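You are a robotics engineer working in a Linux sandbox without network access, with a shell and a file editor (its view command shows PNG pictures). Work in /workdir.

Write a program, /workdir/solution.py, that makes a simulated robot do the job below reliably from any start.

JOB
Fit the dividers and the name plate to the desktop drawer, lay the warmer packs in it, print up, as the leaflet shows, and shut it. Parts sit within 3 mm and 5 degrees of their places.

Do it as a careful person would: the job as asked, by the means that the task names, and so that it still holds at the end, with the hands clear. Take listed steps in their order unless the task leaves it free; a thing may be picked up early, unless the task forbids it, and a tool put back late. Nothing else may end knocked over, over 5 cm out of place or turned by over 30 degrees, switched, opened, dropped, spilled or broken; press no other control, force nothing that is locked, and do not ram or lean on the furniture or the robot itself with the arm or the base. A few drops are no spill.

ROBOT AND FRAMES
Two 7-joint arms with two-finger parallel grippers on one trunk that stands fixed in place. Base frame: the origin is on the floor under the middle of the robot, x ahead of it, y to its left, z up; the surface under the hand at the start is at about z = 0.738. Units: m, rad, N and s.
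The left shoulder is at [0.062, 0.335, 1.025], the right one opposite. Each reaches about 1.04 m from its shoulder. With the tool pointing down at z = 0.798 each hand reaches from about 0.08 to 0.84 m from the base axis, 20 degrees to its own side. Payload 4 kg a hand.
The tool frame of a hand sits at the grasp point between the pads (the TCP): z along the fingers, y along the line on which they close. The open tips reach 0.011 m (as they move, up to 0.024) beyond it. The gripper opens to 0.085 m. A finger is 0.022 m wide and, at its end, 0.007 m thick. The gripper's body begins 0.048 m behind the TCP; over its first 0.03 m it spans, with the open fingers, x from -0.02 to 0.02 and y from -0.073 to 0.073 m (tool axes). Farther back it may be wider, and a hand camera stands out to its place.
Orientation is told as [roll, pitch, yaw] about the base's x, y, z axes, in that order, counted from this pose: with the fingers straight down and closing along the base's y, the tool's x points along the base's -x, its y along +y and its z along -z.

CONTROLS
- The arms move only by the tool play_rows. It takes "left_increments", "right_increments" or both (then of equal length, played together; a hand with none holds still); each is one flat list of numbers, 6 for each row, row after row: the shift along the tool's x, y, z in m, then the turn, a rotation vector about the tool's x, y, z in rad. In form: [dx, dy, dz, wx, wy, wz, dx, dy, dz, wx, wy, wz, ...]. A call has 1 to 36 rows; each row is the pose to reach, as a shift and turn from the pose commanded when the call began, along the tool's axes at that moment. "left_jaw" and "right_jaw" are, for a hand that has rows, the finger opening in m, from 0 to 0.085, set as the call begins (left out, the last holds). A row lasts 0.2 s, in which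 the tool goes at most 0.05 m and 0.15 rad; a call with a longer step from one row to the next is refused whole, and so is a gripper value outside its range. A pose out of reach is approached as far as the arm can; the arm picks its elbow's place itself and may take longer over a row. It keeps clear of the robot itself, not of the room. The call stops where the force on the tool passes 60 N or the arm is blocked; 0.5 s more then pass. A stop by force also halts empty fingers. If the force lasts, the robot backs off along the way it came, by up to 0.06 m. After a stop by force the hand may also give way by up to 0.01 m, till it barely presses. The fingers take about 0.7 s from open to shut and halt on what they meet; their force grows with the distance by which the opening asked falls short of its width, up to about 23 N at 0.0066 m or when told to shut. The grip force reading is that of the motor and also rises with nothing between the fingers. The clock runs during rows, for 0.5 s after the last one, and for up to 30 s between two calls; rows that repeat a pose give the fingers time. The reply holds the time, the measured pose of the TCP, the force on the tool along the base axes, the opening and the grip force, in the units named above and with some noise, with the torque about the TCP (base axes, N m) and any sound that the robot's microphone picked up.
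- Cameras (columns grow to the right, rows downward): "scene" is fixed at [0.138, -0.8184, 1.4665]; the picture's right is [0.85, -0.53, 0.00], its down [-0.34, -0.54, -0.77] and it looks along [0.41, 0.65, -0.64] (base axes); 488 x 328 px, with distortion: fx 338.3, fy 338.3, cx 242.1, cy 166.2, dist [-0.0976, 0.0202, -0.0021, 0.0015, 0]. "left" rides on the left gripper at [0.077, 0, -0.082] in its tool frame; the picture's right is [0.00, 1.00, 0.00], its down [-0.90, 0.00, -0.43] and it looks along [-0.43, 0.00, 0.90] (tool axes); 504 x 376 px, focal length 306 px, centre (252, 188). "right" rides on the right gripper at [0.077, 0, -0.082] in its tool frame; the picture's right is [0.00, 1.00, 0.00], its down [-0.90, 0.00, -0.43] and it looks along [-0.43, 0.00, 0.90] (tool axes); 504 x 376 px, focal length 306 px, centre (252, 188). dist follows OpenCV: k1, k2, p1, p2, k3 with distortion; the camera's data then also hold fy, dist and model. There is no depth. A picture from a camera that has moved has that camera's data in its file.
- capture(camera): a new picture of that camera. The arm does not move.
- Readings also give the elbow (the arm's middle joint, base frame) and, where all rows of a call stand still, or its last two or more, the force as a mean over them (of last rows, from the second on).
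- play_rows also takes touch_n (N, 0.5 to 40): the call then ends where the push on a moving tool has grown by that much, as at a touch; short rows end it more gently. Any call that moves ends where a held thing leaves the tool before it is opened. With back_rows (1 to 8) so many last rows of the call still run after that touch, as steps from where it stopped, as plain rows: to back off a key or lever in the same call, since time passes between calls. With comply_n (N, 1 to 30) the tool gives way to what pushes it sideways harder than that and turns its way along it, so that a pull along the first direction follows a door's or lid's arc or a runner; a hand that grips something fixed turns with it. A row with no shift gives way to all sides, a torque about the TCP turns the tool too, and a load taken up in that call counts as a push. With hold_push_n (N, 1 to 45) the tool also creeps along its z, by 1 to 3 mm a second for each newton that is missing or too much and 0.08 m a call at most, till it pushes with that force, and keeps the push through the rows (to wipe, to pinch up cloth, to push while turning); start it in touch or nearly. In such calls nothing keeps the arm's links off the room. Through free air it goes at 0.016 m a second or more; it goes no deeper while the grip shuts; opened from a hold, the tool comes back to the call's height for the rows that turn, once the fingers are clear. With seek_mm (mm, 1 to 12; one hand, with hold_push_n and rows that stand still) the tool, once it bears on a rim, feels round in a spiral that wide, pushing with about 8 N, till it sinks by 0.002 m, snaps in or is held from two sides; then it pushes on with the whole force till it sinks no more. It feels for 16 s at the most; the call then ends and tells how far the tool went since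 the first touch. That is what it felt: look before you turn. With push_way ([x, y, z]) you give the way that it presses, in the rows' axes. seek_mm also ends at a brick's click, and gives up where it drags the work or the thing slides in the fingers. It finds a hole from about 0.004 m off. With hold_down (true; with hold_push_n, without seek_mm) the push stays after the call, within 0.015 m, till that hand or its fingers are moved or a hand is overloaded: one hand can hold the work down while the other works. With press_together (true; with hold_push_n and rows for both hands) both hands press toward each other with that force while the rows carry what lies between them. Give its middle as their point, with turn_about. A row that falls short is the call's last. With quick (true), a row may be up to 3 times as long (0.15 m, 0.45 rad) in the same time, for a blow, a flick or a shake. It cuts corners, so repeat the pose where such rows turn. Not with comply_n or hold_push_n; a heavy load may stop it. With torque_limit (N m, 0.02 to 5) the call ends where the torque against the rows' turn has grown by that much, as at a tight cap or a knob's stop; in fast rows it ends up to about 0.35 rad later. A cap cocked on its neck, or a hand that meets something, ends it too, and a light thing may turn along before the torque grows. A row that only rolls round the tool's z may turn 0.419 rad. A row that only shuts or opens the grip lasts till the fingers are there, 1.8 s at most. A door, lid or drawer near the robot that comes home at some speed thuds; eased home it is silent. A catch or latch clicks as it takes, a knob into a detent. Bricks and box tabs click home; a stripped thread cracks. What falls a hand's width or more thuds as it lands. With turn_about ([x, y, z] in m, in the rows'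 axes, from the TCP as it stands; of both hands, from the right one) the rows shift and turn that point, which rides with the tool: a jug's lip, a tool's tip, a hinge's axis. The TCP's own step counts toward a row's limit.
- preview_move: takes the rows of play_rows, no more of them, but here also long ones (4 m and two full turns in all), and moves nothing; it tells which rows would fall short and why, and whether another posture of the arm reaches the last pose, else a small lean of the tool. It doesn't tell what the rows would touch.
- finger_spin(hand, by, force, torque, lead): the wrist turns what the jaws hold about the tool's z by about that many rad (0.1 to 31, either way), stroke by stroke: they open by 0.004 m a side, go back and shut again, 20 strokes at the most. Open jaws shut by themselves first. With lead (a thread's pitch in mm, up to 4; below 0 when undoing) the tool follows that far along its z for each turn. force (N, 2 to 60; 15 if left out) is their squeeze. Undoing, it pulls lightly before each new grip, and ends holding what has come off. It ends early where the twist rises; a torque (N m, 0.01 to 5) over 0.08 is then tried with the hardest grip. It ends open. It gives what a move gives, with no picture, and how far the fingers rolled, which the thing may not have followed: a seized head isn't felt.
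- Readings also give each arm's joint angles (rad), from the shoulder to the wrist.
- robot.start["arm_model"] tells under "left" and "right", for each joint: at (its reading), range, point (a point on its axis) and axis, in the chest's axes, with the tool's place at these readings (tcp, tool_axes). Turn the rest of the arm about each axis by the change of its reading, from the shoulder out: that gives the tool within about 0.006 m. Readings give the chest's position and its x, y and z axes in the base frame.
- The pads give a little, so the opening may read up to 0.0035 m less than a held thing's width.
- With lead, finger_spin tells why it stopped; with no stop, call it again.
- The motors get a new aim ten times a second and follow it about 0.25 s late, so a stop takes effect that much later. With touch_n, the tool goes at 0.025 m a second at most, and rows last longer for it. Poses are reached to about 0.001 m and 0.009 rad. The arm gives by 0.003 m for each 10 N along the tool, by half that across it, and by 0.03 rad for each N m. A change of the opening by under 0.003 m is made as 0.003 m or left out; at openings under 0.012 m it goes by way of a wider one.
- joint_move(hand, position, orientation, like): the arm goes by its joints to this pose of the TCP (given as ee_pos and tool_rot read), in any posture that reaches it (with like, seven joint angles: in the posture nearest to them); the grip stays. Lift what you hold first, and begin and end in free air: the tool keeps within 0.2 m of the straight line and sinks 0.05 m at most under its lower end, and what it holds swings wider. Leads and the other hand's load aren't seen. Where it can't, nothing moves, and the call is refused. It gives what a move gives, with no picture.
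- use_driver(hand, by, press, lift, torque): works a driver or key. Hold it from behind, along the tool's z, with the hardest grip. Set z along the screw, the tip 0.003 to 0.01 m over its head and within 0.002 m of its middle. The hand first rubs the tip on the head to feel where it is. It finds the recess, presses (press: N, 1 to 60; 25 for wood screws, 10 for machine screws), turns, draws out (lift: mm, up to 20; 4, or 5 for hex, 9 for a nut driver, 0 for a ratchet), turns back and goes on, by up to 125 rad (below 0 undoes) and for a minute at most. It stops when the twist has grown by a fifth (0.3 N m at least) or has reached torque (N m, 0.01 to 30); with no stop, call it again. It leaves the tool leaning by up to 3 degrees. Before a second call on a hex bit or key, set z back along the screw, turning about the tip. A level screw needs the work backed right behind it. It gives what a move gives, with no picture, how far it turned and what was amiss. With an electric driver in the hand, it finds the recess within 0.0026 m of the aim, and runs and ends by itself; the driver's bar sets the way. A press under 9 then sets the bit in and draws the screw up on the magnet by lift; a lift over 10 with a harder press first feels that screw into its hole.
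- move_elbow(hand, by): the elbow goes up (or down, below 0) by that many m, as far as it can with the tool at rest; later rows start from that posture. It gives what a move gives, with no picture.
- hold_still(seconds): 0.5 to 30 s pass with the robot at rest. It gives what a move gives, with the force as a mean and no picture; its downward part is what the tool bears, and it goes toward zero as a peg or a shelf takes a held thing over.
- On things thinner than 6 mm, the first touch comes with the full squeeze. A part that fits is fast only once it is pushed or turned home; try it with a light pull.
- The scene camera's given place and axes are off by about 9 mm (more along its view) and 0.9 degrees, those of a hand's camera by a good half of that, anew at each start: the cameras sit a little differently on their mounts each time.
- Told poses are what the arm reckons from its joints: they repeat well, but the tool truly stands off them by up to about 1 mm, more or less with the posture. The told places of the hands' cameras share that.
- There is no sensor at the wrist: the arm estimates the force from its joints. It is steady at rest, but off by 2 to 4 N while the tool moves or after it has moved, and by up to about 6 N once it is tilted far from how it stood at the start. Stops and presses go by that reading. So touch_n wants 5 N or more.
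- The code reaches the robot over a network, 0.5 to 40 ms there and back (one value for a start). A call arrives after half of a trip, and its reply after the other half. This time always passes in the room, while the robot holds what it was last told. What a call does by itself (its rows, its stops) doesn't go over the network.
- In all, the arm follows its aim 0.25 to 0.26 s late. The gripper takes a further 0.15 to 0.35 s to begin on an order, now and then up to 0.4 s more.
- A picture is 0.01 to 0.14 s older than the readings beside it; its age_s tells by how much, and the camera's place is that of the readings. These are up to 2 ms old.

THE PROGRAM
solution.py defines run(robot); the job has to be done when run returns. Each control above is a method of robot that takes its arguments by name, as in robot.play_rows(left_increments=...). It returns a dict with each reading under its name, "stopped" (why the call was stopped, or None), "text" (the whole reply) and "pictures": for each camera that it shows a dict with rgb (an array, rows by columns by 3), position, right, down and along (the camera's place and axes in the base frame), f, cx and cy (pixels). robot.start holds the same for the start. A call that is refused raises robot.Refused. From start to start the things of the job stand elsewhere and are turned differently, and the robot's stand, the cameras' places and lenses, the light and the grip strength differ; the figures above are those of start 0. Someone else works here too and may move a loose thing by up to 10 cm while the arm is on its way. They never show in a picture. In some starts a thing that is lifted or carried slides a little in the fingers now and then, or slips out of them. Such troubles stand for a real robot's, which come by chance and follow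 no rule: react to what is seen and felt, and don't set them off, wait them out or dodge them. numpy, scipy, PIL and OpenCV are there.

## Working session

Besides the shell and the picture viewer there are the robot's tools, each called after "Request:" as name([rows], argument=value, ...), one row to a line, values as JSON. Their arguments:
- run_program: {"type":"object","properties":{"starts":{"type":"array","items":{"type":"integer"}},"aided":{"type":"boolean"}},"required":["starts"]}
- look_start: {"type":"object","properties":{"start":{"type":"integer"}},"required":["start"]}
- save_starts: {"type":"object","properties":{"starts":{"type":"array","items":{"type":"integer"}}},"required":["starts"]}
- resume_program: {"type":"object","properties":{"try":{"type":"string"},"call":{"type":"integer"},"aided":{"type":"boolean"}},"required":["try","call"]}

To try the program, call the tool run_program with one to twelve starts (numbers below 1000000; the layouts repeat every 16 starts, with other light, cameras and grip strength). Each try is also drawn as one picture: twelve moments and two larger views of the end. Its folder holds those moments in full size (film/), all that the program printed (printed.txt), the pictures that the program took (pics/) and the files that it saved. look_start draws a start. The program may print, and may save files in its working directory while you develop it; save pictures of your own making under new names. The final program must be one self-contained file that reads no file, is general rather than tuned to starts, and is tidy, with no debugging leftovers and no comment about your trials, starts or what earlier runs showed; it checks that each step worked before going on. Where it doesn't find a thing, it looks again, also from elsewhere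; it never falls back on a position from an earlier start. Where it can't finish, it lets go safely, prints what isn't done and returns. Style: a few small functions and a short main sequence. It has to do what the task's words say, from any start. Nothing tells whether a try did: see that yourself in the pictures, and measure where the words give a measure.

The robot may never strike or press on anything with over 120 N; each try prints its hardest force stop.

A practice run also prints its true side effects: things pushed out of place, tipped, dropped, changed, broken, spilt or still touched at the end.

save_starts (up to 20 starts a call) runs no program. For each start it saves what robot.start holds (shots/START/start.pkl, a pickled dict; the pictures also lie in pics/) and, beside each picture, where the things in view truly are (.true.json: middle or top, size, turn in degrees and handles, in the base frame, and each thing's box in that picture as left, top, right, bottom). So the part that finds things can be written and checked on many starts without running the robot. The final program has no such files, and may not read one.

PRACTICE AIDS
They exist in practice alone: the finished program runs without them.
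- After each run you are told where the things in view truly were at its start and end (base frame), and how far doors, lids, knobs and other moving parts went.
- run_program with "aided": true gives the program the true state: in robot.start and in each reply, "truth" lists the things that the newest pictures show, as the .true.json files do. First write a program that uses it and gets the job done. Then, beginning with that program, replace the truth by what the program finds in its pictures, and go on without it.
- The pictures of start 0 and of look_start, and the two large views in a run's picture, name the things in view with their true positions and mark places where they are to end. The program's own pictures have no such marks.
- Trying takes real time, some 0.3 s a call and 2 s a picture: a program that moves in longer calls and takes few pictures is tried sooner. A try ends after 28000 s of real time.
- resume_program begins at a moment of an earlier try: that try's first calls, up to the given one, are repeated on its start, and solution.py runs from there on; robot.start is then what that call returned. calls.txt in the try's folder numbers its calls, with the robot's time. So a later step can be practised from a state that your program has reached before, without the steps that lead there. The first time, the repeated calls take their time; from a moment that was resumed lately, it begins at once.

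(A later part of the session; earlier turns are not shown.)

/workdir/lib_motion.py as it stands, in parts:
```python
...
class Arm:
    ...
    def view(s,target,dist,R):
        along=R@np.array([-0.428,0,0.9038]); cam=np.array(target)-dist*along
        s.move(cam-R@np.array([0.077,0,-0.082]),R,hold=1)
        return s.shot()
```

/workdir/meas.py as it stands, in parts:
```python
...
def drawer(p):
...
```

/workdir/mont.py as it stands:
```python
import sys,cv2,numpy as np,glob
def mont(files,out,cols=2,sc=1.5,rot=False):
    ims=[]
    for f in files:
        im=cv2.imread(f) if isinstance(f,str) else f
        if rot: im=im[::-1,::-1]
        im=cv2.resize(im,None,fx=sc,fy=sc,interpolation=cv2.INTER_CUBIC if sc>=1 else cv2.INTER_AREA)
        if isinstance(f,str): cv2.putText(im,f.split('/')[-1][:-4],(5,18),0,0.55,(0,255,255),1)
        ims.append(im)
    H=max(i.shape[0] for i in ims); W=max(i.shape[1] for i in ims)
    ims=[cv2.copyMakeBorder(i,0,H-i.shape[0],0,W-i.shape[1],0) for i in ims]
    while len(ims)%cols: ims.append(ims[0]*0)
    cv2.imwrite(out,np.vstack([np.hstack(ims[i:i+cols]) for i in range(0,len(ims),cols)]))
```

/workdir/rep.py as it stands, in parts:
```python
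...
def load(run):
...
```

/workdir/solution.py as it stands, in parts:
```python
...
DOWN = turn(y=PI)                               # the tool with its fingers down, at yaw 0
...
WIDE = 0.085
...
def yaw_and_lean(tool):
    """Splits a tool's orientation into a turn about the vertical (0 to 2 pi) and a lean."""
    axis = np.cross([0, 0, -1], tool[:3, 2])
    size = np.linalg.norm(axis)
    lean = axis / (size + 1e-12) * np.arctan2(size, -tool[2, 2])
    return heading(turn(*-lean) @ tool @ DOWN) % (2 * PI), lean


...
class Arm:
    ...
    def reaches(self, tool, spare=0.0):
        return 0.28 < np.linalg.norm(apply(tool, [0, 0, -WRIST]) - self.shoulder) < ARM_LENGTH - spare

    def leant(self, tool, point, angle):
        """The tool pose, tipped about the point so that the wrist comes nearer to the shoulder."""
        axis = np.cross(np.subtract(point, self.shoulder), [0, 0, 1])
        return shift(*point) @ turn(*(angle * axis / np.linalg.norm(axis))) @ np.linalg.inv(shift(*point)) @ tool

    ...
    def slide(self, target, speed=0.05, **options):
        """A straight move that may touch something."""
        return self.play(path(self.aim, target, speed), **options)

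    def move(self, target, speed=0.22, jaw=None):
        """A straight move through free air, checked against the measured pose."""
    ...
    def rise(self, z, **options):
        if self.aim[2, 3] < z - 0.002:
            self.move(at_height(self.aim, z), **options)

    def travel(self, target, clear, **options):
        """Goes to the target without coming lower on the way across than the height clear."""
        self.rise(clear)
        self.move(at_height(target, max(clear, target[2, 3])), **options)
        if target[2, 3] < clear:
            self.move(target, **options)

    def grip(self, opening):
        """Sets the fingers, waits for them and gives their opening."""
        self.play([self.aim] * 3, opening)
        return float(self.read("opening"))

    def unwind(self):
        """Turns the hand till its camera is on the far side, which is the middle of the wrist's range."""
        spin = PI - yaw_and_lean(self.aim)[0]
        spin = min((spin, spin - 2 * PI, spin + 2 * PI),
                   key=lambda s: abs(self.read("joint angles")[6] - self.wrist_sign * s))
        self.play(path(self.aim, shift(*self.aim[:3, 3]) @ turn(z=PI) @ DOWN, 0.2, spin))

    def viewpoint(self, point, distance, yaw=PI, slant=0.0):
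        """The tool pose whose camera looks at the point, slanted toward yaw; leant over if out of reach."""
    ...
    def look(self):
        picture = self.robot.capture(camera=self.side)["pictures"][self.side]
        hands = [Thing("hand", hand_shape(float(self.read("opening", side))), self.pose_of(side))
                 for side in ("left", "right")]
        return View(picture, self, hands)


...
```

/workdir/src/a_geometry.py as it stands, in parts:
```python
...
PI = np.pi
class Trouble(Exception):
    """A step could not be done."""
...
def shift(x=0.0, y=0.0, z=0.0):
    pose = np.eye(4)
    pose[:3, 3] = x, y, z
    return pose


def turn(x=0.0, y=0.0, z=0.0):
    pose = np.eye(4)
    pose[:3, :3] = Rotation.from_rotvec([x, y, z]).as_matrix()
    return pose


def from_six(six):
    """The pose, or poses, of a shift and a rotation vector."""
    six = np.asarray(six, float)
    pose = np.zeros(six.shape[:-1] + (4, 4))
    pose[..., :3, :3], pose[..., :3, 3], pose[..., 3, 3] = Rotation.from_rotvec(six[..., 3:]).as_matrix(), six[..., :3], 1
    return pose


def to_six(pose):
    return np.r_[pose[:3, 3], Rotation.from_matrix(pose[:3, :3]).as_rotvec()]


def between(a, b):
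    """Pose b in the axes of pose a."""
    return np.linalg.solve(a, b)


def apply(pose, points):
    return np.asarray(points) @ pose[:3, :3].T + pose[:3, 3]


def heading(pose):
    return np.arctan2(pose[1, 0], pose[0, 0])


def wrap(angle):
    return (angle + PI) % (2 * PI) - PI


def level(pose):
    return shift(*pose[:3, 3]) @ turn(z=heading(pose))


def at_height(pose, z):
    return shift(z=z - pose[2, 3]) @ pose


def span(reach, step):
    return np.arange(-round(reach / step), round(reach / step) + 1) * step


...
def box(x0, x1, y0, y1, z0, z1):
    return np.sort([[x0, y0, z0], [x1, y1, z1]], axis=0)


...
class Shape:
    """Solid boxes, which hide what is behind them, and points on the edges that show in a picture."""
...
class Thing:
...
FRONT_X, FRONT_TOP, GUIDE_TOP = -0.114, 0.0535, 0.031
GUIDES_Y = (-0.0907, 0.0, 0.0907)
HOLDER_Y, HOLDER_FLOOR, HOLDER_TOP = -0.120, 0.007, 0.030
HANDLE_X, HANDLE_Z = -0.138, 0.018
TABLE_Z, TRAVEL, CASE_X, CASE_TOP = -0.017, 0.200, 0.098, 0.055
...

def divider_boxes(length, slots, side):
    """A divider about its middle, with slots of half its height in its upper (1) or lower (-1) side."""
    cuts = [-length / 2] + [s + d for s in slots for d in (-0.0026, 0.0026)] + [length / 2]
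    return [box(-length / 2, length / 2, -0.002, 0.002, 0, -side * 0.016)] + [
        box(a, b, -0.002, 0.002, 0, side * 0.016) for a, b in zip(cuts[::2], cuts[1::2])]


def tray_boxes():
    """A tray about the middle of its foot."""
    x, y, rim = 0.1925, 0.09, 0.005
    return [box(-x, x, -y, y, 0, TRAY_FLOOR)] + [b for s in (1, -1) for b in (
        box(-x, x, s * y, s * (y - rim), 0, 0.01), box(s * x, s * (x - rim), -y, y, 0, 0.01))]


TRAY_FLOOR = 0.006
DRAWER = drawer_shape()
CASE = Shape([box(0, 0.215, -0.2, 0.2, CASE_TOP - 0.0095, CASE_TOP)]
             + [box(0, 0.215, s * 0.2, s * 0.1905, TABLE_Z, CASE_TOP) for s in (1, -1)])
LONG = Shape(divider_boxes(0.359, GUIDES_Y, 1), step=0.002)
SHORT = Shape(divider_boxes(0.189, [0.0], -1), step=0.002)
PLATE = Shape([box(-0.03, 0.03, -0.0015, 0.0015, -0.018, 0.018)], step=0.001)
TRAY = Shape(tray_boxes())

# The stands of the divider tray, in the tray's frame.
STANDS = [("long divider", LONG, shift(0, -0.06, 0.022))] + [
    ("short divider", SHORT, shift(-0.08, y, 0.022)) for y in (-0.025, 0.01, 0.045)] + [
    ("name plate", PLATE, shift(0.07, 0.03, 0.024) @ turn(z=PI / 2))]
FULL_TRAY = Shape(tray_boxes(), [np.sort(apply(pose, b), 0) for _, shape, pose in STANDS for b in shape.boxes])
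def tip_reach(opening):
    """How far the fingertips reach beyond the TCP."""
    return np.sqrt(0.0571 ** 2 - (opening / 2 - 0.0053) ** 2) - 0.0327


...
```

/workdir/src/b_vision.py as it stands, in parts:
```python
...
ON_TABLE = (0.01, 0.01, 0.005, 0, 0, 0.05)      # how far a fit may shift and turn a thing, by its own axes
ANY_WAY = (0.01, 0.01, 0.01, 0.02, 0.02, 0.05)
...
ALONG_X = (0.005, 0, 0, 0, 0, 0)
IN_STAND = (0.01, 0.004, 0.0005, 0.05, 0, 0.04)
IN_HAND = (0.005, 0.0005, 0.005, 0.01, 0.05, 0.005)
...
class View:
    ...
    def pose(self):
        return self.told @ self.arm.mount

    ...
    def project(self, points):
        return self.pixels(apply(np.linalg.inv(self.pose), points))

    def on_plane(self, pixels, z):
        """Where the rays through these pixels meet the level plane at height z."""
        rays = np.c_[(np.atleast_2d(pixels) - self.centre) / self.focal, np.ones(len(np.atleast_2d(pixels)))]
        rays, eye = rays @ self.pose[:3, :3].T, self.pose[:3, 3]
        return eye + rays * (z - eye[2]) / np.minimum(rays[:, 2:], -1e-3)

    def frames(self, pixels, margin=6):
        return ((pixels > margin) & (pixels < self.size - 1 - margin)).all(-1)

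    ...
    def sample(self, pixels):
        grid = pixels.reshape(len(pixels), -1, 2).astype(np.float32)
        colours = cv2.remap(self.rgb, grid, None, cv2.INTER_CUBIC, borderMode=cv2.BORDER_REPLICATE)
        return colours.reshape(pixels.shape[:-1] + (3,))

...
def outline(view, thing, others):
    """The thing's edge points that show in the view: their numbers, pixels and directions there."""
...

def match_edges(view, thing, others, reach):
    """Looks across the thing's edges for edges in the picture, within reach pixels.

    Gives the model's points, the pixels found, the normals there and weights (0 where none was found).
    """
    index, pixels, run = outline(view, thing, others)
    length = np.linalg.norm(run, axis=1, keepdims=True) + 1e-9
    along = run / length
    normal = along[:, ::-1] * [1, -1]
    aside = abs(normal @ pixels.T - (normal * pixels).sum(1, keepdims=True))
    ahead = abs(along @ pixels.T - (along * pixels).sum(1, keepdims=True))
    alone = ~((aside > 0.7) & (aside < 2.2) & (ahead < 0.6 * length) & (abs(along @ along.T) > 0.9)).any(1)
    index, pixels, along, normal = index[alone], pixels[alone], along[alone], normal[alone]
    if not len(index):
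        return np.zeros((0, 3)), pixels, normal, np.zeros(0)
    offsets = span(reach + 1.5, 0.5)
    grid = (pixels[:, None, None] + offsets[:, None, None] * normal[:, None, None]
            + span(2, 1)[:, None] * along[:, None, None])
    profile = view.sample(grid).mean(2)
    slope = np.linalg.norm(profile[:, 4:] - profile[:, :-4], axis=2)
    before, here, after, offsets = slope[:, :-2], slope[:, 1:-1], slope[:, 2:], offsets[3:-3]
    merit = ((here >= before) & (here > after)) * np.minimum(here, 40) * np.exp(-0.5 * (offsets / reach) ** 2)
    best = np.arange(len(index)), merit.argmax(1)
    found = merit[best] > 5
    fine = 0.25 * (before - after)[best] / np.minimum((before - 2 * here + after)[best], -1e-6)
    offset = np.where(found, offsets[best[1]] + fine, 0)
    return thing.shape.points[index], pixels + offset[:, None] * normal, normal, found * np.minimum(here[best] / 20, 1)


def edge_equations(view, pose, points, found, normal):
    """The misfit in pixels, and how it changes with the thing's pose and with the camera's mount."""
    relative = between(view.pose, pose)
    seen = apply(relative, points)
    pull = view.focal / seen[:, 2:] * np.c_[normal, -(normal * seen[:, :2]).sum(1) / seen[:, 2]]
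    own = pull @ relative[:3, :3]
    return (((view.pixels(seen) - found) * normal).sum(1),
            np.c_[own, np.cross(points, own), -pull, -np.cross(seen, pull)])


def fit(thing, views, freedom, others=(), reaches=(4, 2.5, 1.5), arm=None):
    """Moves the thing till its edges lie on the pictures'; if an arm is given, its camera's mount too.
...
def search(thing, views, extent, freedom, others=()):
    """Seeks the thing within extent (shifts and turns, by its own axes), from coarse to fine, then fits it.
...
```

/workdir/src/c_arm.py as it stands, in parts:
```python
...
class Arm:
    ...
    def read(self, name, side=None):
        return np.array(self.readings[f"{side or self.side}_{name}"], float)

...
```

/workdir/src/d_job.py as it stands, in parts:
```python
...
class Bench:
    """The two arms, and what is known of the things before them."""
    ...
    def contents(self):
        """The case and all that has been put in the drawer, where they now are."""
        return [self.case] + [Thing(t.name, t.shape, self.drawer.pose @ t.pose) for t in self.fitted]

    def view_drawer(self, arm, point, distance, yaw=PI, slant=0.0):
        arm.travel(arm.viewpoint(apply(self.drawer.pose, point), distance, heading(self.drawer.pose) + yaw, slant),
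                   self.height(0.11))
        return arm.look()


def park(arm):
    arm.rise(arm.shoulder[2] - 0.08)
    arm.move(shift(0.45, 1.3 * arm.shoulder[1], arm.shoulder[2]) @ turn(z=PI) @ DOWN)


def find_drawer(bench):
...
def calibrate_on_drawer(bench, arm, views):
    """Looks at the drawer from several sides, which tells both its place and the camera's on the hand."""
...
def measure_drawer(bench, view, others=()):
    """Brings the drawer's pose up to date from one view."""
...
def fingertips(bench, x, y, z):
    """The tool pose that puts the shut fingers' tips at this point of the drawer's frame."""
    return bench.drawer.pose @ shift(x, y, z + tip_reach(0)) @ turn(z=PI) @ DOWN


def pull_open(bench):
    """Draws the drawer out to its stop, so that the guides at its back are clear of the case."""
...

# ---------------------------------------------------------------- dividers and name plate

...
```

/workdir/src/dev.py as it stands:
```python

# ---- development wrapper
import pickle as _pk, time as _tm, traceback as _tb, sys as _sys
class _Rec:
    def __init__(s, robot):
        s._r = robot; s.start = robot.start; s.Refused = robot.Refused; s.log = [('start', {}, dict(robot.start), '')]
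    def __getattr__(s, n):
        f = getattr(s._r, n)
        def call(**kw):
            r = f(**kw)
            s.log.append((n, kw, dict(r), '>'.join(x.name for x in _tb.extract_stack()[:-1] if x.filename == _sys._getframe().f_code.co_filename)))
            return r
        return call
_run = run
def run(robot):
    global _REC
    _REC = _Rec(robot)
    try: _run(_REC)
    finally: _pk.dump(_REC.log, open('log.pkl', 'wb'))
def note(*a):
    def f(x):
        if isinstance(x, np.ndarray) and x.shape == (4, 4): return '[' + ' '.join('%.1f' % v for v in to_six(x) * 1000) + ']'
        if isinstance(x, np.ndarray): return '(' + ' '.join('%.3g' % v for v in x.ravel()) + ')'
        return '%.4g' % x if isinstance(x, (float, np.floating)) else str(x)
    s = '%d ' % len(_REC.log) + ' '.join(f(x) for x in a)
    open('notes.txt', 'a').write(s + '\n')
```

View /workdir/my/a.png

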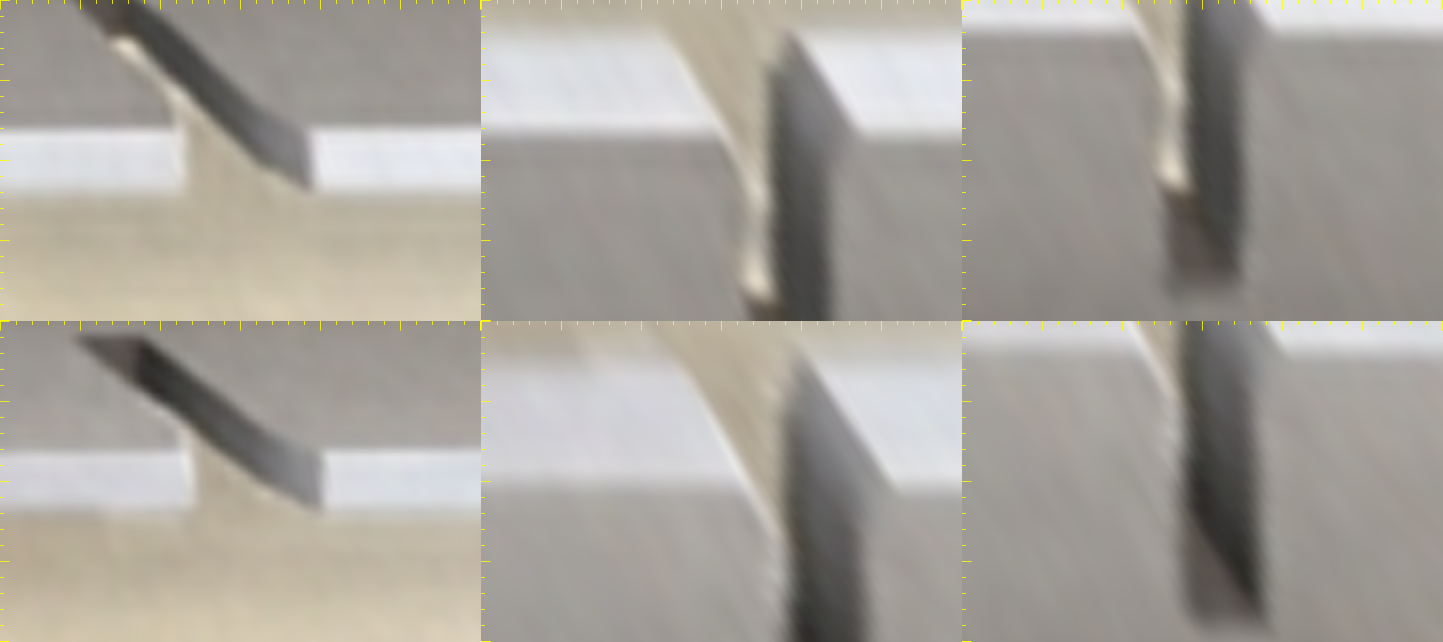

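```bash
cd /workdir && python - <<'E'
import re
p='src/a_geometry.py'; s=open(p).read()
s=s.replace("GUIDES_Y = (-0.0907, 0.0, 0.0907)","GUIDES_Y = (-0.091, 0.0, 0.091)")
a=s.index("def divider_boxes"); b=s.index("def tray_boxes")
s=s[:a]+'''def divider_boxes(length, slots, side):
    """A divider about its middle, with flared slots of half its height in its upper (1) or lower (-1) side."""
    boxes = [box(-length / 2, length / 2, -0.002, 0.002, 0, -side * 0.016)]
    for gap, low, high in ((0.0024, 0, 0.0135), (0.004, 0.0135, 0.016)):
        cuts = [-length / 2] + [s + d for s in slots for d in (-gap, gap)] + [length / 2]
        boxes += [box(a, b, -0.002, 0.002, side * low, side * high) for a, b in zip(cuts[::2], cuts[1::2])]
    return boxes


def pack_shape():
    """A pack about its middle, x toward the top of its print. It is measured by the printed diamond."""
    corners = np.array([(0.019, 0, 0), (0, 0.023, 0), (-0.019, 0, 0), (0, -0.023, 0)]) + DIAMOND
    sides = np.roll(corners, -1, 0) - corners
    points = corners + np.linspace(0.1, 0.9, 17)[:, None, None] * sides
    edges = points.reshape(-1, 3), np.tile(sides / np.linalg.norm(sides[0]), (17, 1))
    return Shape([box(-0.043, 0.043, -0.028, 0.028, -0.01, 0.01)], step=0.0015, edges=edges)


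'''+s[b:]
s=s.replace("TRAY_FLOOR = 0.006\n","TRAY_FLOOR = 0.006\nDIAMOND = np.array([0.0023, 0, 0.01])\n")
s=s.replace("TRAY = Shape(tray_boxes())\n","TRAY = Shape(tray_boxes())\nPACK = pack_shape()\n")
open(p,'w').write(s)
p='src/b_vision.py'; s=open(p).read()
s=s.replace('''    slope = np.linalg.norm(profile[:, 4:] - profile[:, :-4], axis=2)
''','''    change = profile[:, 4:] - profile[:, :-4]
    slope = -change[..., 1] if thing.shape is PACK else np.linalg.norm(change, axis=2)      # a diamond is dark
''')
s+='''def print_at(view, pose, xs, ys):
    """The colours on a grid over a pack's top."""
    grid = np.stack(np.meshgrid(xs, ys, [PACK.half[2]], indexing="ij"), -1)[:, :, 0]
    return view.sample(view.project(apply(pose, grid)))


def read_print(pack, view):
    """Tells the pack's kind by its colour, and its ends apart by the dark and light bands printed near them."""
    def bands(pose):
        light = np.log(print_at(view, pose, (-0.0305, -0.0278, 0.0278, 0.0305), span(0.02, 0.001)).sum(2).mean(1) + 30)
        return light @ [1, -1, -1, 1]

    pack.pose = max((pack.pose, pack.pose @ shift(2 * DIAMOND[0]) @ turn(z=PI)), key=bands)
    red, green, _ = np.median(print_at(view, pack.pose, (-0.016, -0.012, 0.016, 0.02), (-0.02, -0.016, 0.016, 0.02)), (0, 1))
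    pack.name = "foot warmer pack" if red > green else "hand warmer pack"


def find_packs(view, z):
    """The packs in the view whose tops are at about height z, found by their purple diamonds."""
    tint = np.log(cv2.GaussianBlur(view.rgb, (0, 0), 1.0) + 25) @ [1, -2, 1]
    purple = (tint - np.clip(np.median(tint), -0.1, 0.2) > 0.3).astype(np.uint8)
    packs = []
    for contour in cv2.findContours(cv2.morphologyEx(purple, cv2.MORPH_CLOSE, np.ones((5, 5))),
                                    cv2.RETR_EXTERNAL, cv2.CHAIN_APPROX_SIMPLE)[0]:
        hull = cv2.convexHull(contour)[:, 0]
        patch = cv2.moments(np.float32(1000 * view.on_plane(hull, z)[:, :2]))
        if 350 < patch["m00"] < 3000 and view.frames(hull, 1).all():
            pack = Thing("pack", PACK, shift(*np.array([patch["m10"], patch["m01"]]) / patch["m00"] / 1000, z - 0.01))
            if search(pack, [view], (0.008, 0.008, 0.012, 0, 0, PI / 2), ON_TABLE) > 0.6:
                read_print(pack, view)
                packs.append(pack)
    return packs


'''
open(p,'w').write(s)
E
cat > t4.py <<'E'
from rep import *
import re,sys
def mounts(run,arms):
    for l in open(f'runs/{run}/notes.txt'):
        m=re.search(r'calibrated (\w+) \S+ \[(.*?)\] \[(.*?)\]',l)
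        if m: arms[m[1]].mount=from_six(np.array(m[2].split(),float)/1000); D=from_six(np.array(m[3].split(),float)/1000)
    return D
if __name__=='__main__':
  for r in ('012_start11','012_start9','012_start3'):
    log,arms,V=load(r); D=mounts(r,arms)
    T=[t for t in V[6].truth if 'pack' in t['name']]
    for v in V[6:]:
        t0=time.time(); P=find_packs(v,D[2,3]+0.009); s=''
        for p in P:
            t=min(T,key=lambda t:np.linalg.norm(t['centre']-p.pose[:3,3]))
            s+=' | %s %5.1f %5.1f %5.1f %4.0f'%('' if t['name']==p.name else 'BAD',*(p.pose[:3,3]-t['centre'])*1000,np.degrees(wrap(heading(p.pose)-np.radians(t['yaw']+90))))
        print(v.call,'%.1f'%(time.time()-t0),len(P),s)
E
python t4.py
```

```text
17 0.9 7  |   -6.0   2.7 -16.7    0 |   -6.0  -0.2 -13.9    1 |   -2.6  -0.8 -14.5    1 |   -0.0  -1.2 -15.0    0 |    0.2   2.3 -13.3   -0 |    3.7   1.8 -13.1    0 |    5.0  -1.9  -9.8    1
19 0.6 2  |   -0.5  -0.1   0.5    0 |    0.2  -0.5   0.6    0
21 0.7 3  |   -0.9   0.1   0.3    0 |    0.1   0.1   1.9    0 |    0.1  -0.2   0.5    0
23 0.8 3  |   -0.7  -0.2  -0.2    0 |   -0.5  -0.4   0.2    0 |   -0.2  -0.3   1.8    0
25 0.6 3  |   -5.7  -2.2  -5.6    1 |   -1.0   0.3   0.3    0 |   -0.1   0.1   0.4    0
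27 0.7 3  |    0.5  -0.8   1.4    0 |   -0.5  -0.2   0.4    0 |   -0.2   0.1   1.4    0
29 0.7 3  |   -0.7  -0.4  -0.6    0 |   -0.1   0.4   0.6    0 |    0.0  -0.5   0.0    0
31 0.7 3  |   -0.6   0.5   0.1    0 |   -0.3   0.1   1.0    0 |   -0.5  -0.7   0.1    0
33 0.4 1  |    0.4  -0.9   1.4   -1
17 0.6 5  |   -4.5   0.7  -9.5   -0 |   -2.1   0.3 -10.0   -1 |    0.7  -0.7 -18.6   -0 |    1.6   3.1 -15.9   -1 |    6.2  -2.0 -11.5   -0
19 0.8 4  |   -0.5  -1.1  -0.9   -0 |   -0.3   0.2  -1.3   -0 |    0.7   0.1  -0.4   -0 |    0.5  -0.9  -0.6   -0
21 0.8 4  |   -2.1   0.1  -1.2   -0 |   -0.0   0.6   0.5   -0 |   -0.7  -0.1  -1.4   -0 |    0.4  -0.2  -0.5   -0
23 0.7 3  |   -2.3   0.1  -1.9   -0 |   -0.5  -0.0  -1.6   -0 |    0.4   0.4   0.7   -0
25 0.4 1  |   -0.3  -0.1  -1.6    0
27 0.7 3  |   -0.1   0.9   0.3   -0 |   -0.8   0.0  -0.8   -0 |    0.5   0.7   0.6   -0
29 0.7 3  |   -2.1   0.5  -1.5   -0 |   -0.2   0.3  -0.3   -0 |   -0.5  -1.1  -0.7   -0
31 0.7 3  |   -2.3   0.7  -2.0   -0 |   -0.7  -1.1  -1.5   -0 |   -0.0   0.3  -0.8   -0
33 0.4 1  |   -0.0   0.1  -1.0   -0
17 0.9 8  |   -5.2   0.5 -13.8   -0 |   -6.0   2.5 -15.9    0 |   -2.3   2.0 -10.5   -0 |   -2.9  -0.9 -18.5   -0 |    0.2  -0.6 -15.2   -0 |    0.6   2.5  -9.0    0 |    4.6   3.1 -18.4   -0 |    3.4   0.0 -16.0   -0
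19 0.8 4  |   -0.6  -0.3  -2.4   -0 |   -1.1   0.2  -3.5   -0 |   -0.1  -0.1  -1.7   -0 |    0.3  -0.8  -2.0   -0
21 0.7 4  |   -2.8   1.2  -3.5   -1 |   -0.7   0.9  -0.9   -0 |   -0.9   0.5  -3.4   -0 |    0.0   0.2  -1.8   -0
23 0.6 3  |   -6.0  -0.1  -8.1    0 |   -1.5  -0.1  -3.2   -0 |    0.0   1.2  -0.9   -0
25 0.7 3  |   -2.8   0.8  -4.0   -0 |   -1.3  -0.3  -2.4   -0 |   -0.8   0.6  -3.0   -0
27 0.4 1  |   -0.9   0.8  -3.0   -0
29 0.7 3  |   -5.1   0.3  -7.1   -0 |   -1.2   0.2  -2.9   -0 |   -0.7  -0.9  -3.1   -0
31 0.6 3  |   -6.8   0.1  -8.4   -0 |   -1.3  -1.2  -2.7   -0 |   -0.4   0.9  -1.9   -0
33 0.7 3  |   -6.3   0.6  -8.0    0 |   -0.3   1.9  -1.6   -0 |   -1.3   1.3  -2.8   -0
```

```bash
cd /workdir && cat > t5.py <<'E'
import rep
from t4 import *
src=open('src/b_vision.py').read()
a=src.index('def match_edges'); b=src.index('def edge_equations')
data=[]
for r in ('012_start11','012_start9','012_start3'):
    log,arms,V=load(r); D=mounts(r,arms); data.append((V,[t for t in V[6].truth if 'pack' in t['name']]))
for var in ('-change[..., 1]','(profile[:,:-4].max(2)-profile[:,4:].max(2))','(profile[:,:-4].max(2)**2-profile[:,4:].max(2)**2)/250','(profile[:,:-4].max(2)**3-profile[:,4:].max(2)**3)/45000'):
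    exec(src[a:b].replace('-change[..., 1]',var),rep.__dict__); print(var)
    for V,T in data:
        out=[]
        for vs in (V[6:7],V[7:]):
            e=[]
            for v in vs:
                for t in T:
                    p=Thing('p',PACK,shift(*t['centre'])@turn(z=np.radians(t['yaw']+90)))
                    if t['tilt']==0 and len(outline(v,p,[])[0])==68:
                        if fit(p,[v],(0.01,0.01,0.03,0,0,0.05),(),(2.5,1.5,1.5))>0.8: e.append((p.pose[:3,3]-t['centre'])*1000)
            out.append('%d %s %s'%(len(e),np.mean(e,0),np.std(e,0)))
        print('   ',*out)
E
python t5.py
```

```text
-change[..., 1]
    7 [-0.98  0.71 -9.57] [2.18 1.15 3.56] 18 [-0.26 -0.18  0.64] [0.32 0.31 0.6 ]
    7 [ -0.89   1.57 -14.13] [3.93 1.55 4.02] 20 [-0.27 -0.04 -0.55] [0.68 0.52 0.68]
    8 [ -1.08   1.07 -18.3 ] [4.11 1.84 3.2 ] 15 [-0.76  0.41 -2.24] [0.45 0.75 0.76]
(profile[:,:-4].max(2)-profile[:,4:].max(2))
    7 [-0.89  0.71 -7.01] [1.5  0.91 1.5 ] 18 [-0.19 -0.13  0.77] [0.54 0.37 0.55]
    7 [ -1.     1.59 -11.63] [3.01 1.33 3.11] 20 [-0.21  0.02 -0.3 ] [0.65 0.47 0.6 ]
    8 [ -1.03   1.17 -14.86] [3.29 1.41 1.39] 15 [-0.68  0.48 -1.88] [0.43 0.64 0.71]
(profile[:,:-4].max(2)**2-profile[:,4:].max(2)**2)/250
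    7 [-0.52  0.61 -2.61] [0.57 0.6  1.68] 18 [ 0.21 -0.18  1.84] [0.62 0.48 0.66]
    7 [-0.68  1.35 -4.8 ] [1.31 0.77 2.11] 20 [0.16 0.01 1.37] [0.39 0.28 0.66]
    8 [-0.72  1.35 -6.03] [1.27 0.58 1.36] 15 [-0.24  0.54 -0.06] [0.44 0.33 0.87]
(profile[:,:-4].max(2)**3-profile[:,4:].max(2)**3)/45000
    7 [-0.21  0.53  0.8 ] [0.62 0.49 2.23] 18 [ 0.5  -0.21  2.6 ] [0.75 0.64 0.79]
    7 [-0.44  1.13  0.52] [0.43 0.41 2.  ] 20 [ 0.4 -0.   2.5] [0.5  0.53 0.77]
    8 [-0.43  1.47  0.91] [0.59 0.34 1.56] 15 [0.08 0.58 1.22] [0.52 0.45 1.05]
```

```bash
cd /workdir && python - <<'E'
p='src/a_geometry.py'; s=open(p).read()
s=s.replace("(0.019, 0, 0), (0, 0.023, 0), (-0.019, 0, 0), (0, -0.023, 0)","(0.0191, 0, 0), (0, 0.0232, 0), (-0.0191, 0, 0), (0, -0.0232, 0)")
open(p,'w').write(s)
p='src/b_vision.py'; s=open(p).read()
s=s.replace('''    change = profile[:, 4:] - profile[:, :-4]
    slope = -change[..., 1] if thing.shape is PACK else np.linalg.norm(change, axis=2)      # a diamond is dark
''','''    slope = np.linalg.norm(profile[:, 4:] - profile[:, :-4], axis=2)
    if thing.shape is PACK:                     # only the step into the dark diamond counts, in linear light
        light = 70 * (np.maximum(profile.max(2), 0) / 160) ** 2.5
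        slope = light[:, :-4] - light[:, 4:]
''')
open(p,'w').write(s)
p='src/d_job.py'; s=open(p).read()
s=s[:s.index("# ---------------------------------------------------------------- dividers and name plate")]
s+='''def push_shut(bench):
    """Eases the drawer home by its handle."""
    arm = bench.left
    for _ in range(3):
        contact, way = fingertips(bench, HANDLE_X - 0.011, 0, HANDLE_Z - 0.012), bench.opening
        arm.travel(contact @ shift(-0.008), bench.height(0.11), jaw=0)
        arm.slide(contact, 0.02)
        arm.slide(contact @ shift(max(way - 0.012, 0)), 0.05)
        arm.slide(contact @ shift(way - 0.002), 0.01)
        for _ in range(16):
            pushed, force = between(contact, arm.pose)[0, 3], np.linalg.norm(arm.read("ft_force")[:2])
            note("push", pushed, way, force, arm.readings["text"][-60:])
            if pushed > way - 0.001 and force > 10 or force > 45:
                break
            arm.slide(arm.aim @ shift(0.0012), 0.01)
        arm.slide(arm.pose @ shift(-0.01), 0.03)
        arm.rise(bench.height(0.11))
        arm.grip(WIDE)
        bench.drawer.pose = bench.drawer.pose @ shift(min(pushed, way))
        view = bench.view_drawer(arm, (FRONT_X, 0, 0.05), 0.3)
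        measure_drawer(bench, view)
        fit(bench.case, [view], ALONG_X, [bench.drawer])
        note("opening", bench.opening)
        if bench.opening < 0.002:
            return
    raise Trouble("the drawer does not shut")


'''
open(p,'w').write(s)
open('src/e_parts.py','w').write('''# ---------------------------------------------------------------- taking things

def plan_grasp(arm, pose, seat, points, width):
    """Chooses how to hold a thing so that the arm reaches both it and its seat, leaning as little as can be.

    The fingertips go to one of the points (thing's frame) and close along its y. Gives the tool's pose in
    the thing's frame, the tool's pose for picking, and whether to seat the thing turned end for end.
    """
    plans = []
    for point, flip, pitch, lean in itertools.product(points, (0, PI), span(0.6, 0.05), np.arange(0, 0.3, 0.04)):
        hold = (shift(*point) @ shift(z=0.011 * abs(np.sin(pitch))) @ turn(y=pitch) @ turn(z=flip) @ DOWN
                @ shift(z=-tip_reach(width)))
        pick = arm.leant(pose @ hold, apply(pose, point), lean)
        for swap in (0, PI):
            tools = pick, seat @ turn(z=swap) @ hold
            if all(arm.reaches(shift(z=up) @ tool) for tool in tools for up in (0, 0.08)):
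                twist = max(abs(wrap(yaw_and_lean(tool)[0] - PI - np.arctan2(*(tool[:2, 3] - arm.shoulder[:2])[::-1])))
                            for tool in tools)
                plans.append((abs(pitch) + 4 * lean + max(twist - 1.2, 0) - between(hold, np.eye(4))[0, 3], hold, pick, swap))
    if not plans:
        raise Trouble("it is out of reach")
    return min(plans, key=lambda plan: plan[0])[1:]


def apart(a, b, shape):
    """How far the ends of a shape are from each other in two poses."""
    ends = shape.half * [[1, 0, 0], [-1, 0, 0]]
    return np.linalg.norm(apply(a, ends) - apply(b, ends), axis=1).max()


def take(bench, arm, thing, seat, points, locate, margin):
    """Comes down on the thing, measuring it anew on the way, then grips and lifts it.

    Gives the tool's pose in the thing's frame and the seat, turned as the thing is to go in.
    """
    width = 2 * thing.shape.half[1]
    lowest = thing.shape.half[2] - points[0][2] + 0.012
    height = lowest + 0.04
    for _ in range(8):
        hold, pick, swap = plan_grasp(arm, thing.pose, bench.drawer.pose @ seat, points, width)
        arm.travel(shift(z=height) @ pick, pick[2, 3] + height if height == lowest else bench.height(0.1), jaw=width + margin)
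        before = thing.pose
        locate(thing, arm.look())
        note("located", thing.name, between(before, thing.pose), yaw_and_lean(pick))
        steady = apart(before, thing.pose, thing.shape) < 0.008
        if steady and height == lowest:
            break
        height = lowest if steady else lowest + 0.04
    else:
        raise Trouble(f"the views of the {thing.name} do not agree")
    pick = thing.pose @ between(before, pick)
    arm.move(shift(z=lowest - 0.006) @ pick, 0.05)
    arm.move(pick, 0.05)
    opening = arm.grip(width - 0.007)
    note("grip", opening, arm.read("grasp_force"), arm.read("ft_force"))
    arm.slide(shift(z=0.025) @ pick)
    if not -0.004 < opening - width < 0.003 or opening < 0.0012:
        raise Trouble(f"the {thing.name} is not in the fingers")
    return hold, seat @ turn(z=swap)


# ---------------------------------------------------------------- dividers and name plate

def find_parts(bench):
    arm, tray = bench.left, Thing("tray", FULL_TRAY, None)
    for x, y in ((0.08, 0.35), (0.0, 0.45), (0.2, 0.4)):
        tray.pose = bench.drawer.pose @ shift(x, y, TABLE_Z)
        view = bench.view_drawer(arm, (x - 0.02, y, 0), 0.48)
        share = search(tray, [view], (0.2, 0.15, 0, 0, 0, 0.5), ON_TABLE)
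        note("tray", share, tray.pose)
        if share > 0.6:
            bench.tray.pose = tray.pose = at_height(tray.pose, bench.height(TABLE_Z))
            bench.waiting = [Thing(name, shape, tray.pose @ stand) for name, shape, stand in STANDS]
            return
    raise Trouble("the divider tray is not to be seen")


def side_view(bench, others=()):
    """A picture of the watching camera, with its place made to agree with the drawer's known pose."""
    view, seen = bench.right.look(), Thing("drawer", DRAWER, bench.drawer.pose)
    share = fit(seen, [view], (0.002, 0.002, 0.002, 0.003, 0.003, 0.004), bench.contents() + list(others), (3, 2, 1.5))
    note("side", share, between(bench.drawer.pose, seen.pose))
    view.told = bench.drawer.pose @ np.linalg.inv(seen.pose) @ view.told
    return view


def insert(bench, part, seat, hold):
    """Lowers the held part into its guides. If an end catches, which tilts the part, it lifts it and aims anew."""
    arm = bench.left
    entry, checked, released = (0.023, 0.018, 0.018) if part.shape is PLATE else (0.034, 0.02, -0.001)
    along = 0.0
    for across in (0, 0, 0.0012, -0.0012, 0.002, -0.002):
        arm.move(bench.drawer.pose @ shift(z=entry + 0.028) @ seat @ hold, 0.08)
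        part.pose = p0 = arm.pose @ np.linalg.inv(hold)
        own = arm.look()
        measure_drawer(bench, own, [part])
        things = [bench.drawer] + bench.contents()
        share = search(part, [own, side_view(bench, [part])], (0.01, 0, 0.01, 0, 0.15, 0), IN_HAND, things)
        note("in hand", share, between(p0, part.pose))
        hold, goal = between(part.pose, arm.pose), bench.drawer.pose @ seat
        arm.move(goal @ shift(along, across, entry + 0.004) @ hold, 0.04)
        arm.slide(goal @ shift(along, across, checked) @ hold, 0.015)
        part.pose = p0 = arm.pose @ np.linalg.inv(hold)
        share = search(part, [side_view(bench, [part])], (0, 0, 0.008, 0, 0.2, 0), (0.0003, 0.0003, 0.005, 0, 0.05, 0), things)
        slip = to_six(between(p0, part.pose))
        note("entered", share, between(p0, part.pose), between(goal, part.pose), arm.read("ft_force"))
        if slip[2] + abs(slip[4]) * part.shape.half[0] < 0.4 * (entry - checked) and arm.read("ft_force")[2] < 8:
            arm.slide(shift(z=released - checked) @ at_height(arm.pose, arm.aim[2, 3]), 0.02)
            note("down", between(goal, arm.pose @ np.linalg.inv(hold)), arm.read("ft_force"))
            return
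        hold, along = between(part.pose, arm.pose), along + 0.0008 * np.sign(slip[4])
        arm.slide(shift(z=0.02) @ arm.aim)
    raise Trouble(f"the {part.name} does not go into its guides")


def fit_part(bench, seat):
    """Takes the next part from its stand with the left hand and seats it, while the right hand's camera watches."""
    arm, part = bench.left, bench.waiting[0]
    others = bench.waiting[1:] + [bench.tray]

    def locate(thing, view):
        share = search(thing, [view], (0.006, 0.006, 0, 0, 0, 0.03), IN_STAND, others)
        note("part", share)
        thing.pose = level(thing.pose)
        if share < 0.6:
            raise Trouble(f"the {thing.name} is not in its stand")

    watched = seat[:3, 3] + [0, 0, 0.03]
    bench.right.travel(bench.right.viewpoint(apply(bench.drawer.pose, watched), 0.3 if part.shape is PLATE else 0.39,
                                             heading(bench.drawer.pose) + (0.6 if part.shape is PLATE else 1.05), 0.85), bench.height(0.2))
    arm.travel(arm.viewpoint(part.pose[:3, 3], 0.15 + 1.25 * part.shape.half[0], heading(bench.tray.pose) + PI, 0.1),
               bench.height(0.13), jaw=WIDE)
    locate(part, arm.look())
    points = {LONG: [(0, 0, -0.003)], SHORT: [(0.019, 0, -0.003), (-0.019, 0, -0.003)], PLATE: [(0, 0, 0.013)]}[part.shape]
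    hold, seat = take(bench, arm, part, seat, points, locate, 0.016)
    arm.travel(bench.drawer.pose @ shift(z=0.07) @ seat @ hold, bench.height(0.08) + (seat @ hold)[2, 3], speed=0.12)
    insert(bench, part, seat, hold)
    arm.grip(0.015)
    arm.slide(shift(z=0.05) @ arm.aim)
    part.pose = goal = bench.drawer.pose @ seat
    share = search(part, [arm.look(), side_view(bench, [part])], (0, 0.004, 0.02, 0, 0.05, 0), ANY_WAY, [bench.drawer] + bench.contents())
    note("SEATED", part.name, share, between(goal, part.pose))
    bench.waiting.pop(0)
    bench.fitted.append(Thing(part.name, part.shape, seat))


''')
open('src/f_packs.py','w').write('''# ---------------------------------------------------------------- packs

def seek_pack(bench, kind, seat):
    """Looks round for a loose pack of this kind."""
    arm = bench.right
    for x, y, slant in ((0.07, -0.33, 0), (0.16, -0.38, -0.15), (0.0, -0.36, 0.25), (0.0, -0.1, 0), (0.1, 0.0, 0)):
        view = bench.view_drawer(arm, (x, y, 0), 0.42, slant=slant)
        packs = [pack for pack in find_packs(view, bench.height(0.009)) if pack.name == kind
                 and all(np.linalg.norm(between(laid.pose, pack.pose)[:3, 3]) > 0.02 for laid in bench.contents() if laid.shape is PACK)]
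        note("packs", kind, len(packs))
        if packs:
            return max(packs, key=lambda pack: pack.pose[0, 3])
    raise Trouble(f"no {kind} is to be seen")


def measure_pack(pack, view, extent=(0.01, 0.01, 0.01, 0, 0, 0.1), freedom=ON_TABLE):
    share = search(pack, [view], extent, freedom)
    note("pack share", share)
    if share < 0.6:
        raise Trouble(f"the {pack.name} is not where it was")


def lay_pack(bench, kind, seat):
    arm = bench.right
    pack = seek_pack(bench, kind, seat)

    def locate(thing, view):
        measure_pack(thing, view)
        read_print(thing, view)

    hold, seat = take(bench, arm, pack, seat, [(0, 0, -0.004)], locate, 0.012)
    goal = bench.drawer.pose @ seat
    arm.travel(goal @ shift(z=0.062) @ hold, (goal @ hold)[2, 3] + 0.07, speed=0.15)
    pack.pose = p0 = arm.pose @ np.linalg.inv(hold)
    view = arm.look()
    measure_pack(pack, view, (0.012, 0, 0.01, 0, 0.2, 0), IN_HAND)
    note("pack in hand", between(p0, pack.pose))
    hold = between(pack.pose, arm.pose)
    arm.move(goal @ shift(z=0.04) @ hold, 0.05)
    arm.slide(goal @ hold, 0.03)
    note("pack down", between(goal, arm.pose @ np.linalg.inv(hold)), arm.read("ft_force"))
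    note("open", arm.grip(0.06), arm.read("ft_force"))
    arm.slide(shift(z=0.06) @ arm.aim)
    view = arm.look()
    pack.pose = goal
    measure_pack(pack, view)
    note("LAID", kind, between(goal, pack.pose))
    bench.fitted.append(Thing(kind, PACK, seat))


''')
open('src/z_main.py','w').write('''# ---------------------------------------------------------------- the job

def run(robot):
    bench = Bench(robot)
    left, right = bench.left, bench.right
    left.unwind()
    right.unwind()
    park(right)
    calibrate_on_drawer(bench, left, [find_drawer(bench)])
    pull_open(bench)
    find_parts(bench)
    park(left)
    keep = bench.drawer.pose, bench.case.pose
    calibrate_on_drawer(bench, right, [])
    keep, (bench.drawer.pose, bench.case.pose) = (bench.drawer.pose, bench.case.pose), keep
    for seat in [shift(0, 0, 0.016) @ turn(z=PI / 2)] + [shift(0, y, 0.016) for y in GUIDES_Y[::-1]]:
        fit_part(bench, seat)
    park(left)
    keep, (bench.drawer.pose, bench.case.pose) = (bench.drawer.pose, bench.case.pose), keep
    for kind, x in (("foot warmer pack", 0.0485), ("hand warmer pack", -0.0485)):
        for y in (0.1365, 0.0455, -0.0455, -0.1365):
            lay_pack(bench, kind, shift(x, y, 0.01))
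    keep, (bench.drawer.pose, bench.case.pose) = (bench.drawer.pose, bench.case.pose), keep
    fit_part(bench, shift(-0.1163, HOLDER_Y, HOLDER_FLOOR + 0.018) @ turn(z=PI / 2))
    park(right)
    push_shut(bench)
    park(left)
''')
E
cat > b.sh <<'E'
cd /workdir && cat src/[a-z]_*.py src/dev.py > solution.py && python -c "import solution"
E
sh b.sh
```

```text
(no output)
```

Request:
run_program(starts=[7], aided=true)

```text
start 7: the program ran to its end; ended at 635 s after 423 calls; force stops 1, the hardest at 60 N; side effects: none; picture: runs/013_start7/film.png
truly, at the start (base frame, m): long divider middle [0.586, 0.401, 0.764], turned 11.0 degrees; short divider middle [0.501, 0.42, 0.764], turned 11.0 degrees; short divider middle [0.495, 0.455, 0.764], turned 11.0 degrees; short divider middle [0.489, 0.489, 0.764], turned 11.0 degrees; name plate middle [0.639, 0.502, 0.766], turned -79.0 degrees; foot warmer pack middle [0.504, -0.173, 0.758], turned -82.0 degrees; foot warmer pack middle [0.604, -0.251, 0.758], turned -83.0 degrees; foot warmer pack middle [0.696, -0.243, 0.758], turned 98.0 degrees; foot warmer pack middle [0.779, -0.146, 0.758], turned -81.0 degrees; hand warmer pack middle [0.513, -0.26, 0.758], turned -89.0 degrees; hand warmer pack middle [0.596, -0.164, 0.758], turned 93.0 degrees; hand warmer pack middle [0.687, -0.155, 0.758], turned -88.0 degrees; hand warmer pack middle [0.787, -0.234, 0.758], turned -87.0 degrees; desktop drawer middle [0.555, 0.117, 0.77], slid to 0.1763 (shut 0.0, open 0.2); divider tray middle [0.575, 0.459, 0.751], turned -79.0 degrees; desktop drawer unit middle [0.771, 0.139, 0.778], turned -84.0 degrees
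truly, at the end (base frame, m): name plate middle [0.662, 0.007, 0.786], turned 96.0 degrees; divider tray middle [0.575, 0.459, 0.751], turned -79.0 degrees; warmer tray middle [0.646, -0.203, 0.747], turned -85.0 degrees
truly, parts that move: desktop drawer slides from 0 (shut) to 200 (open) mm: 176.3 at the start, 0 to 200 on the way, 0 at the end
```

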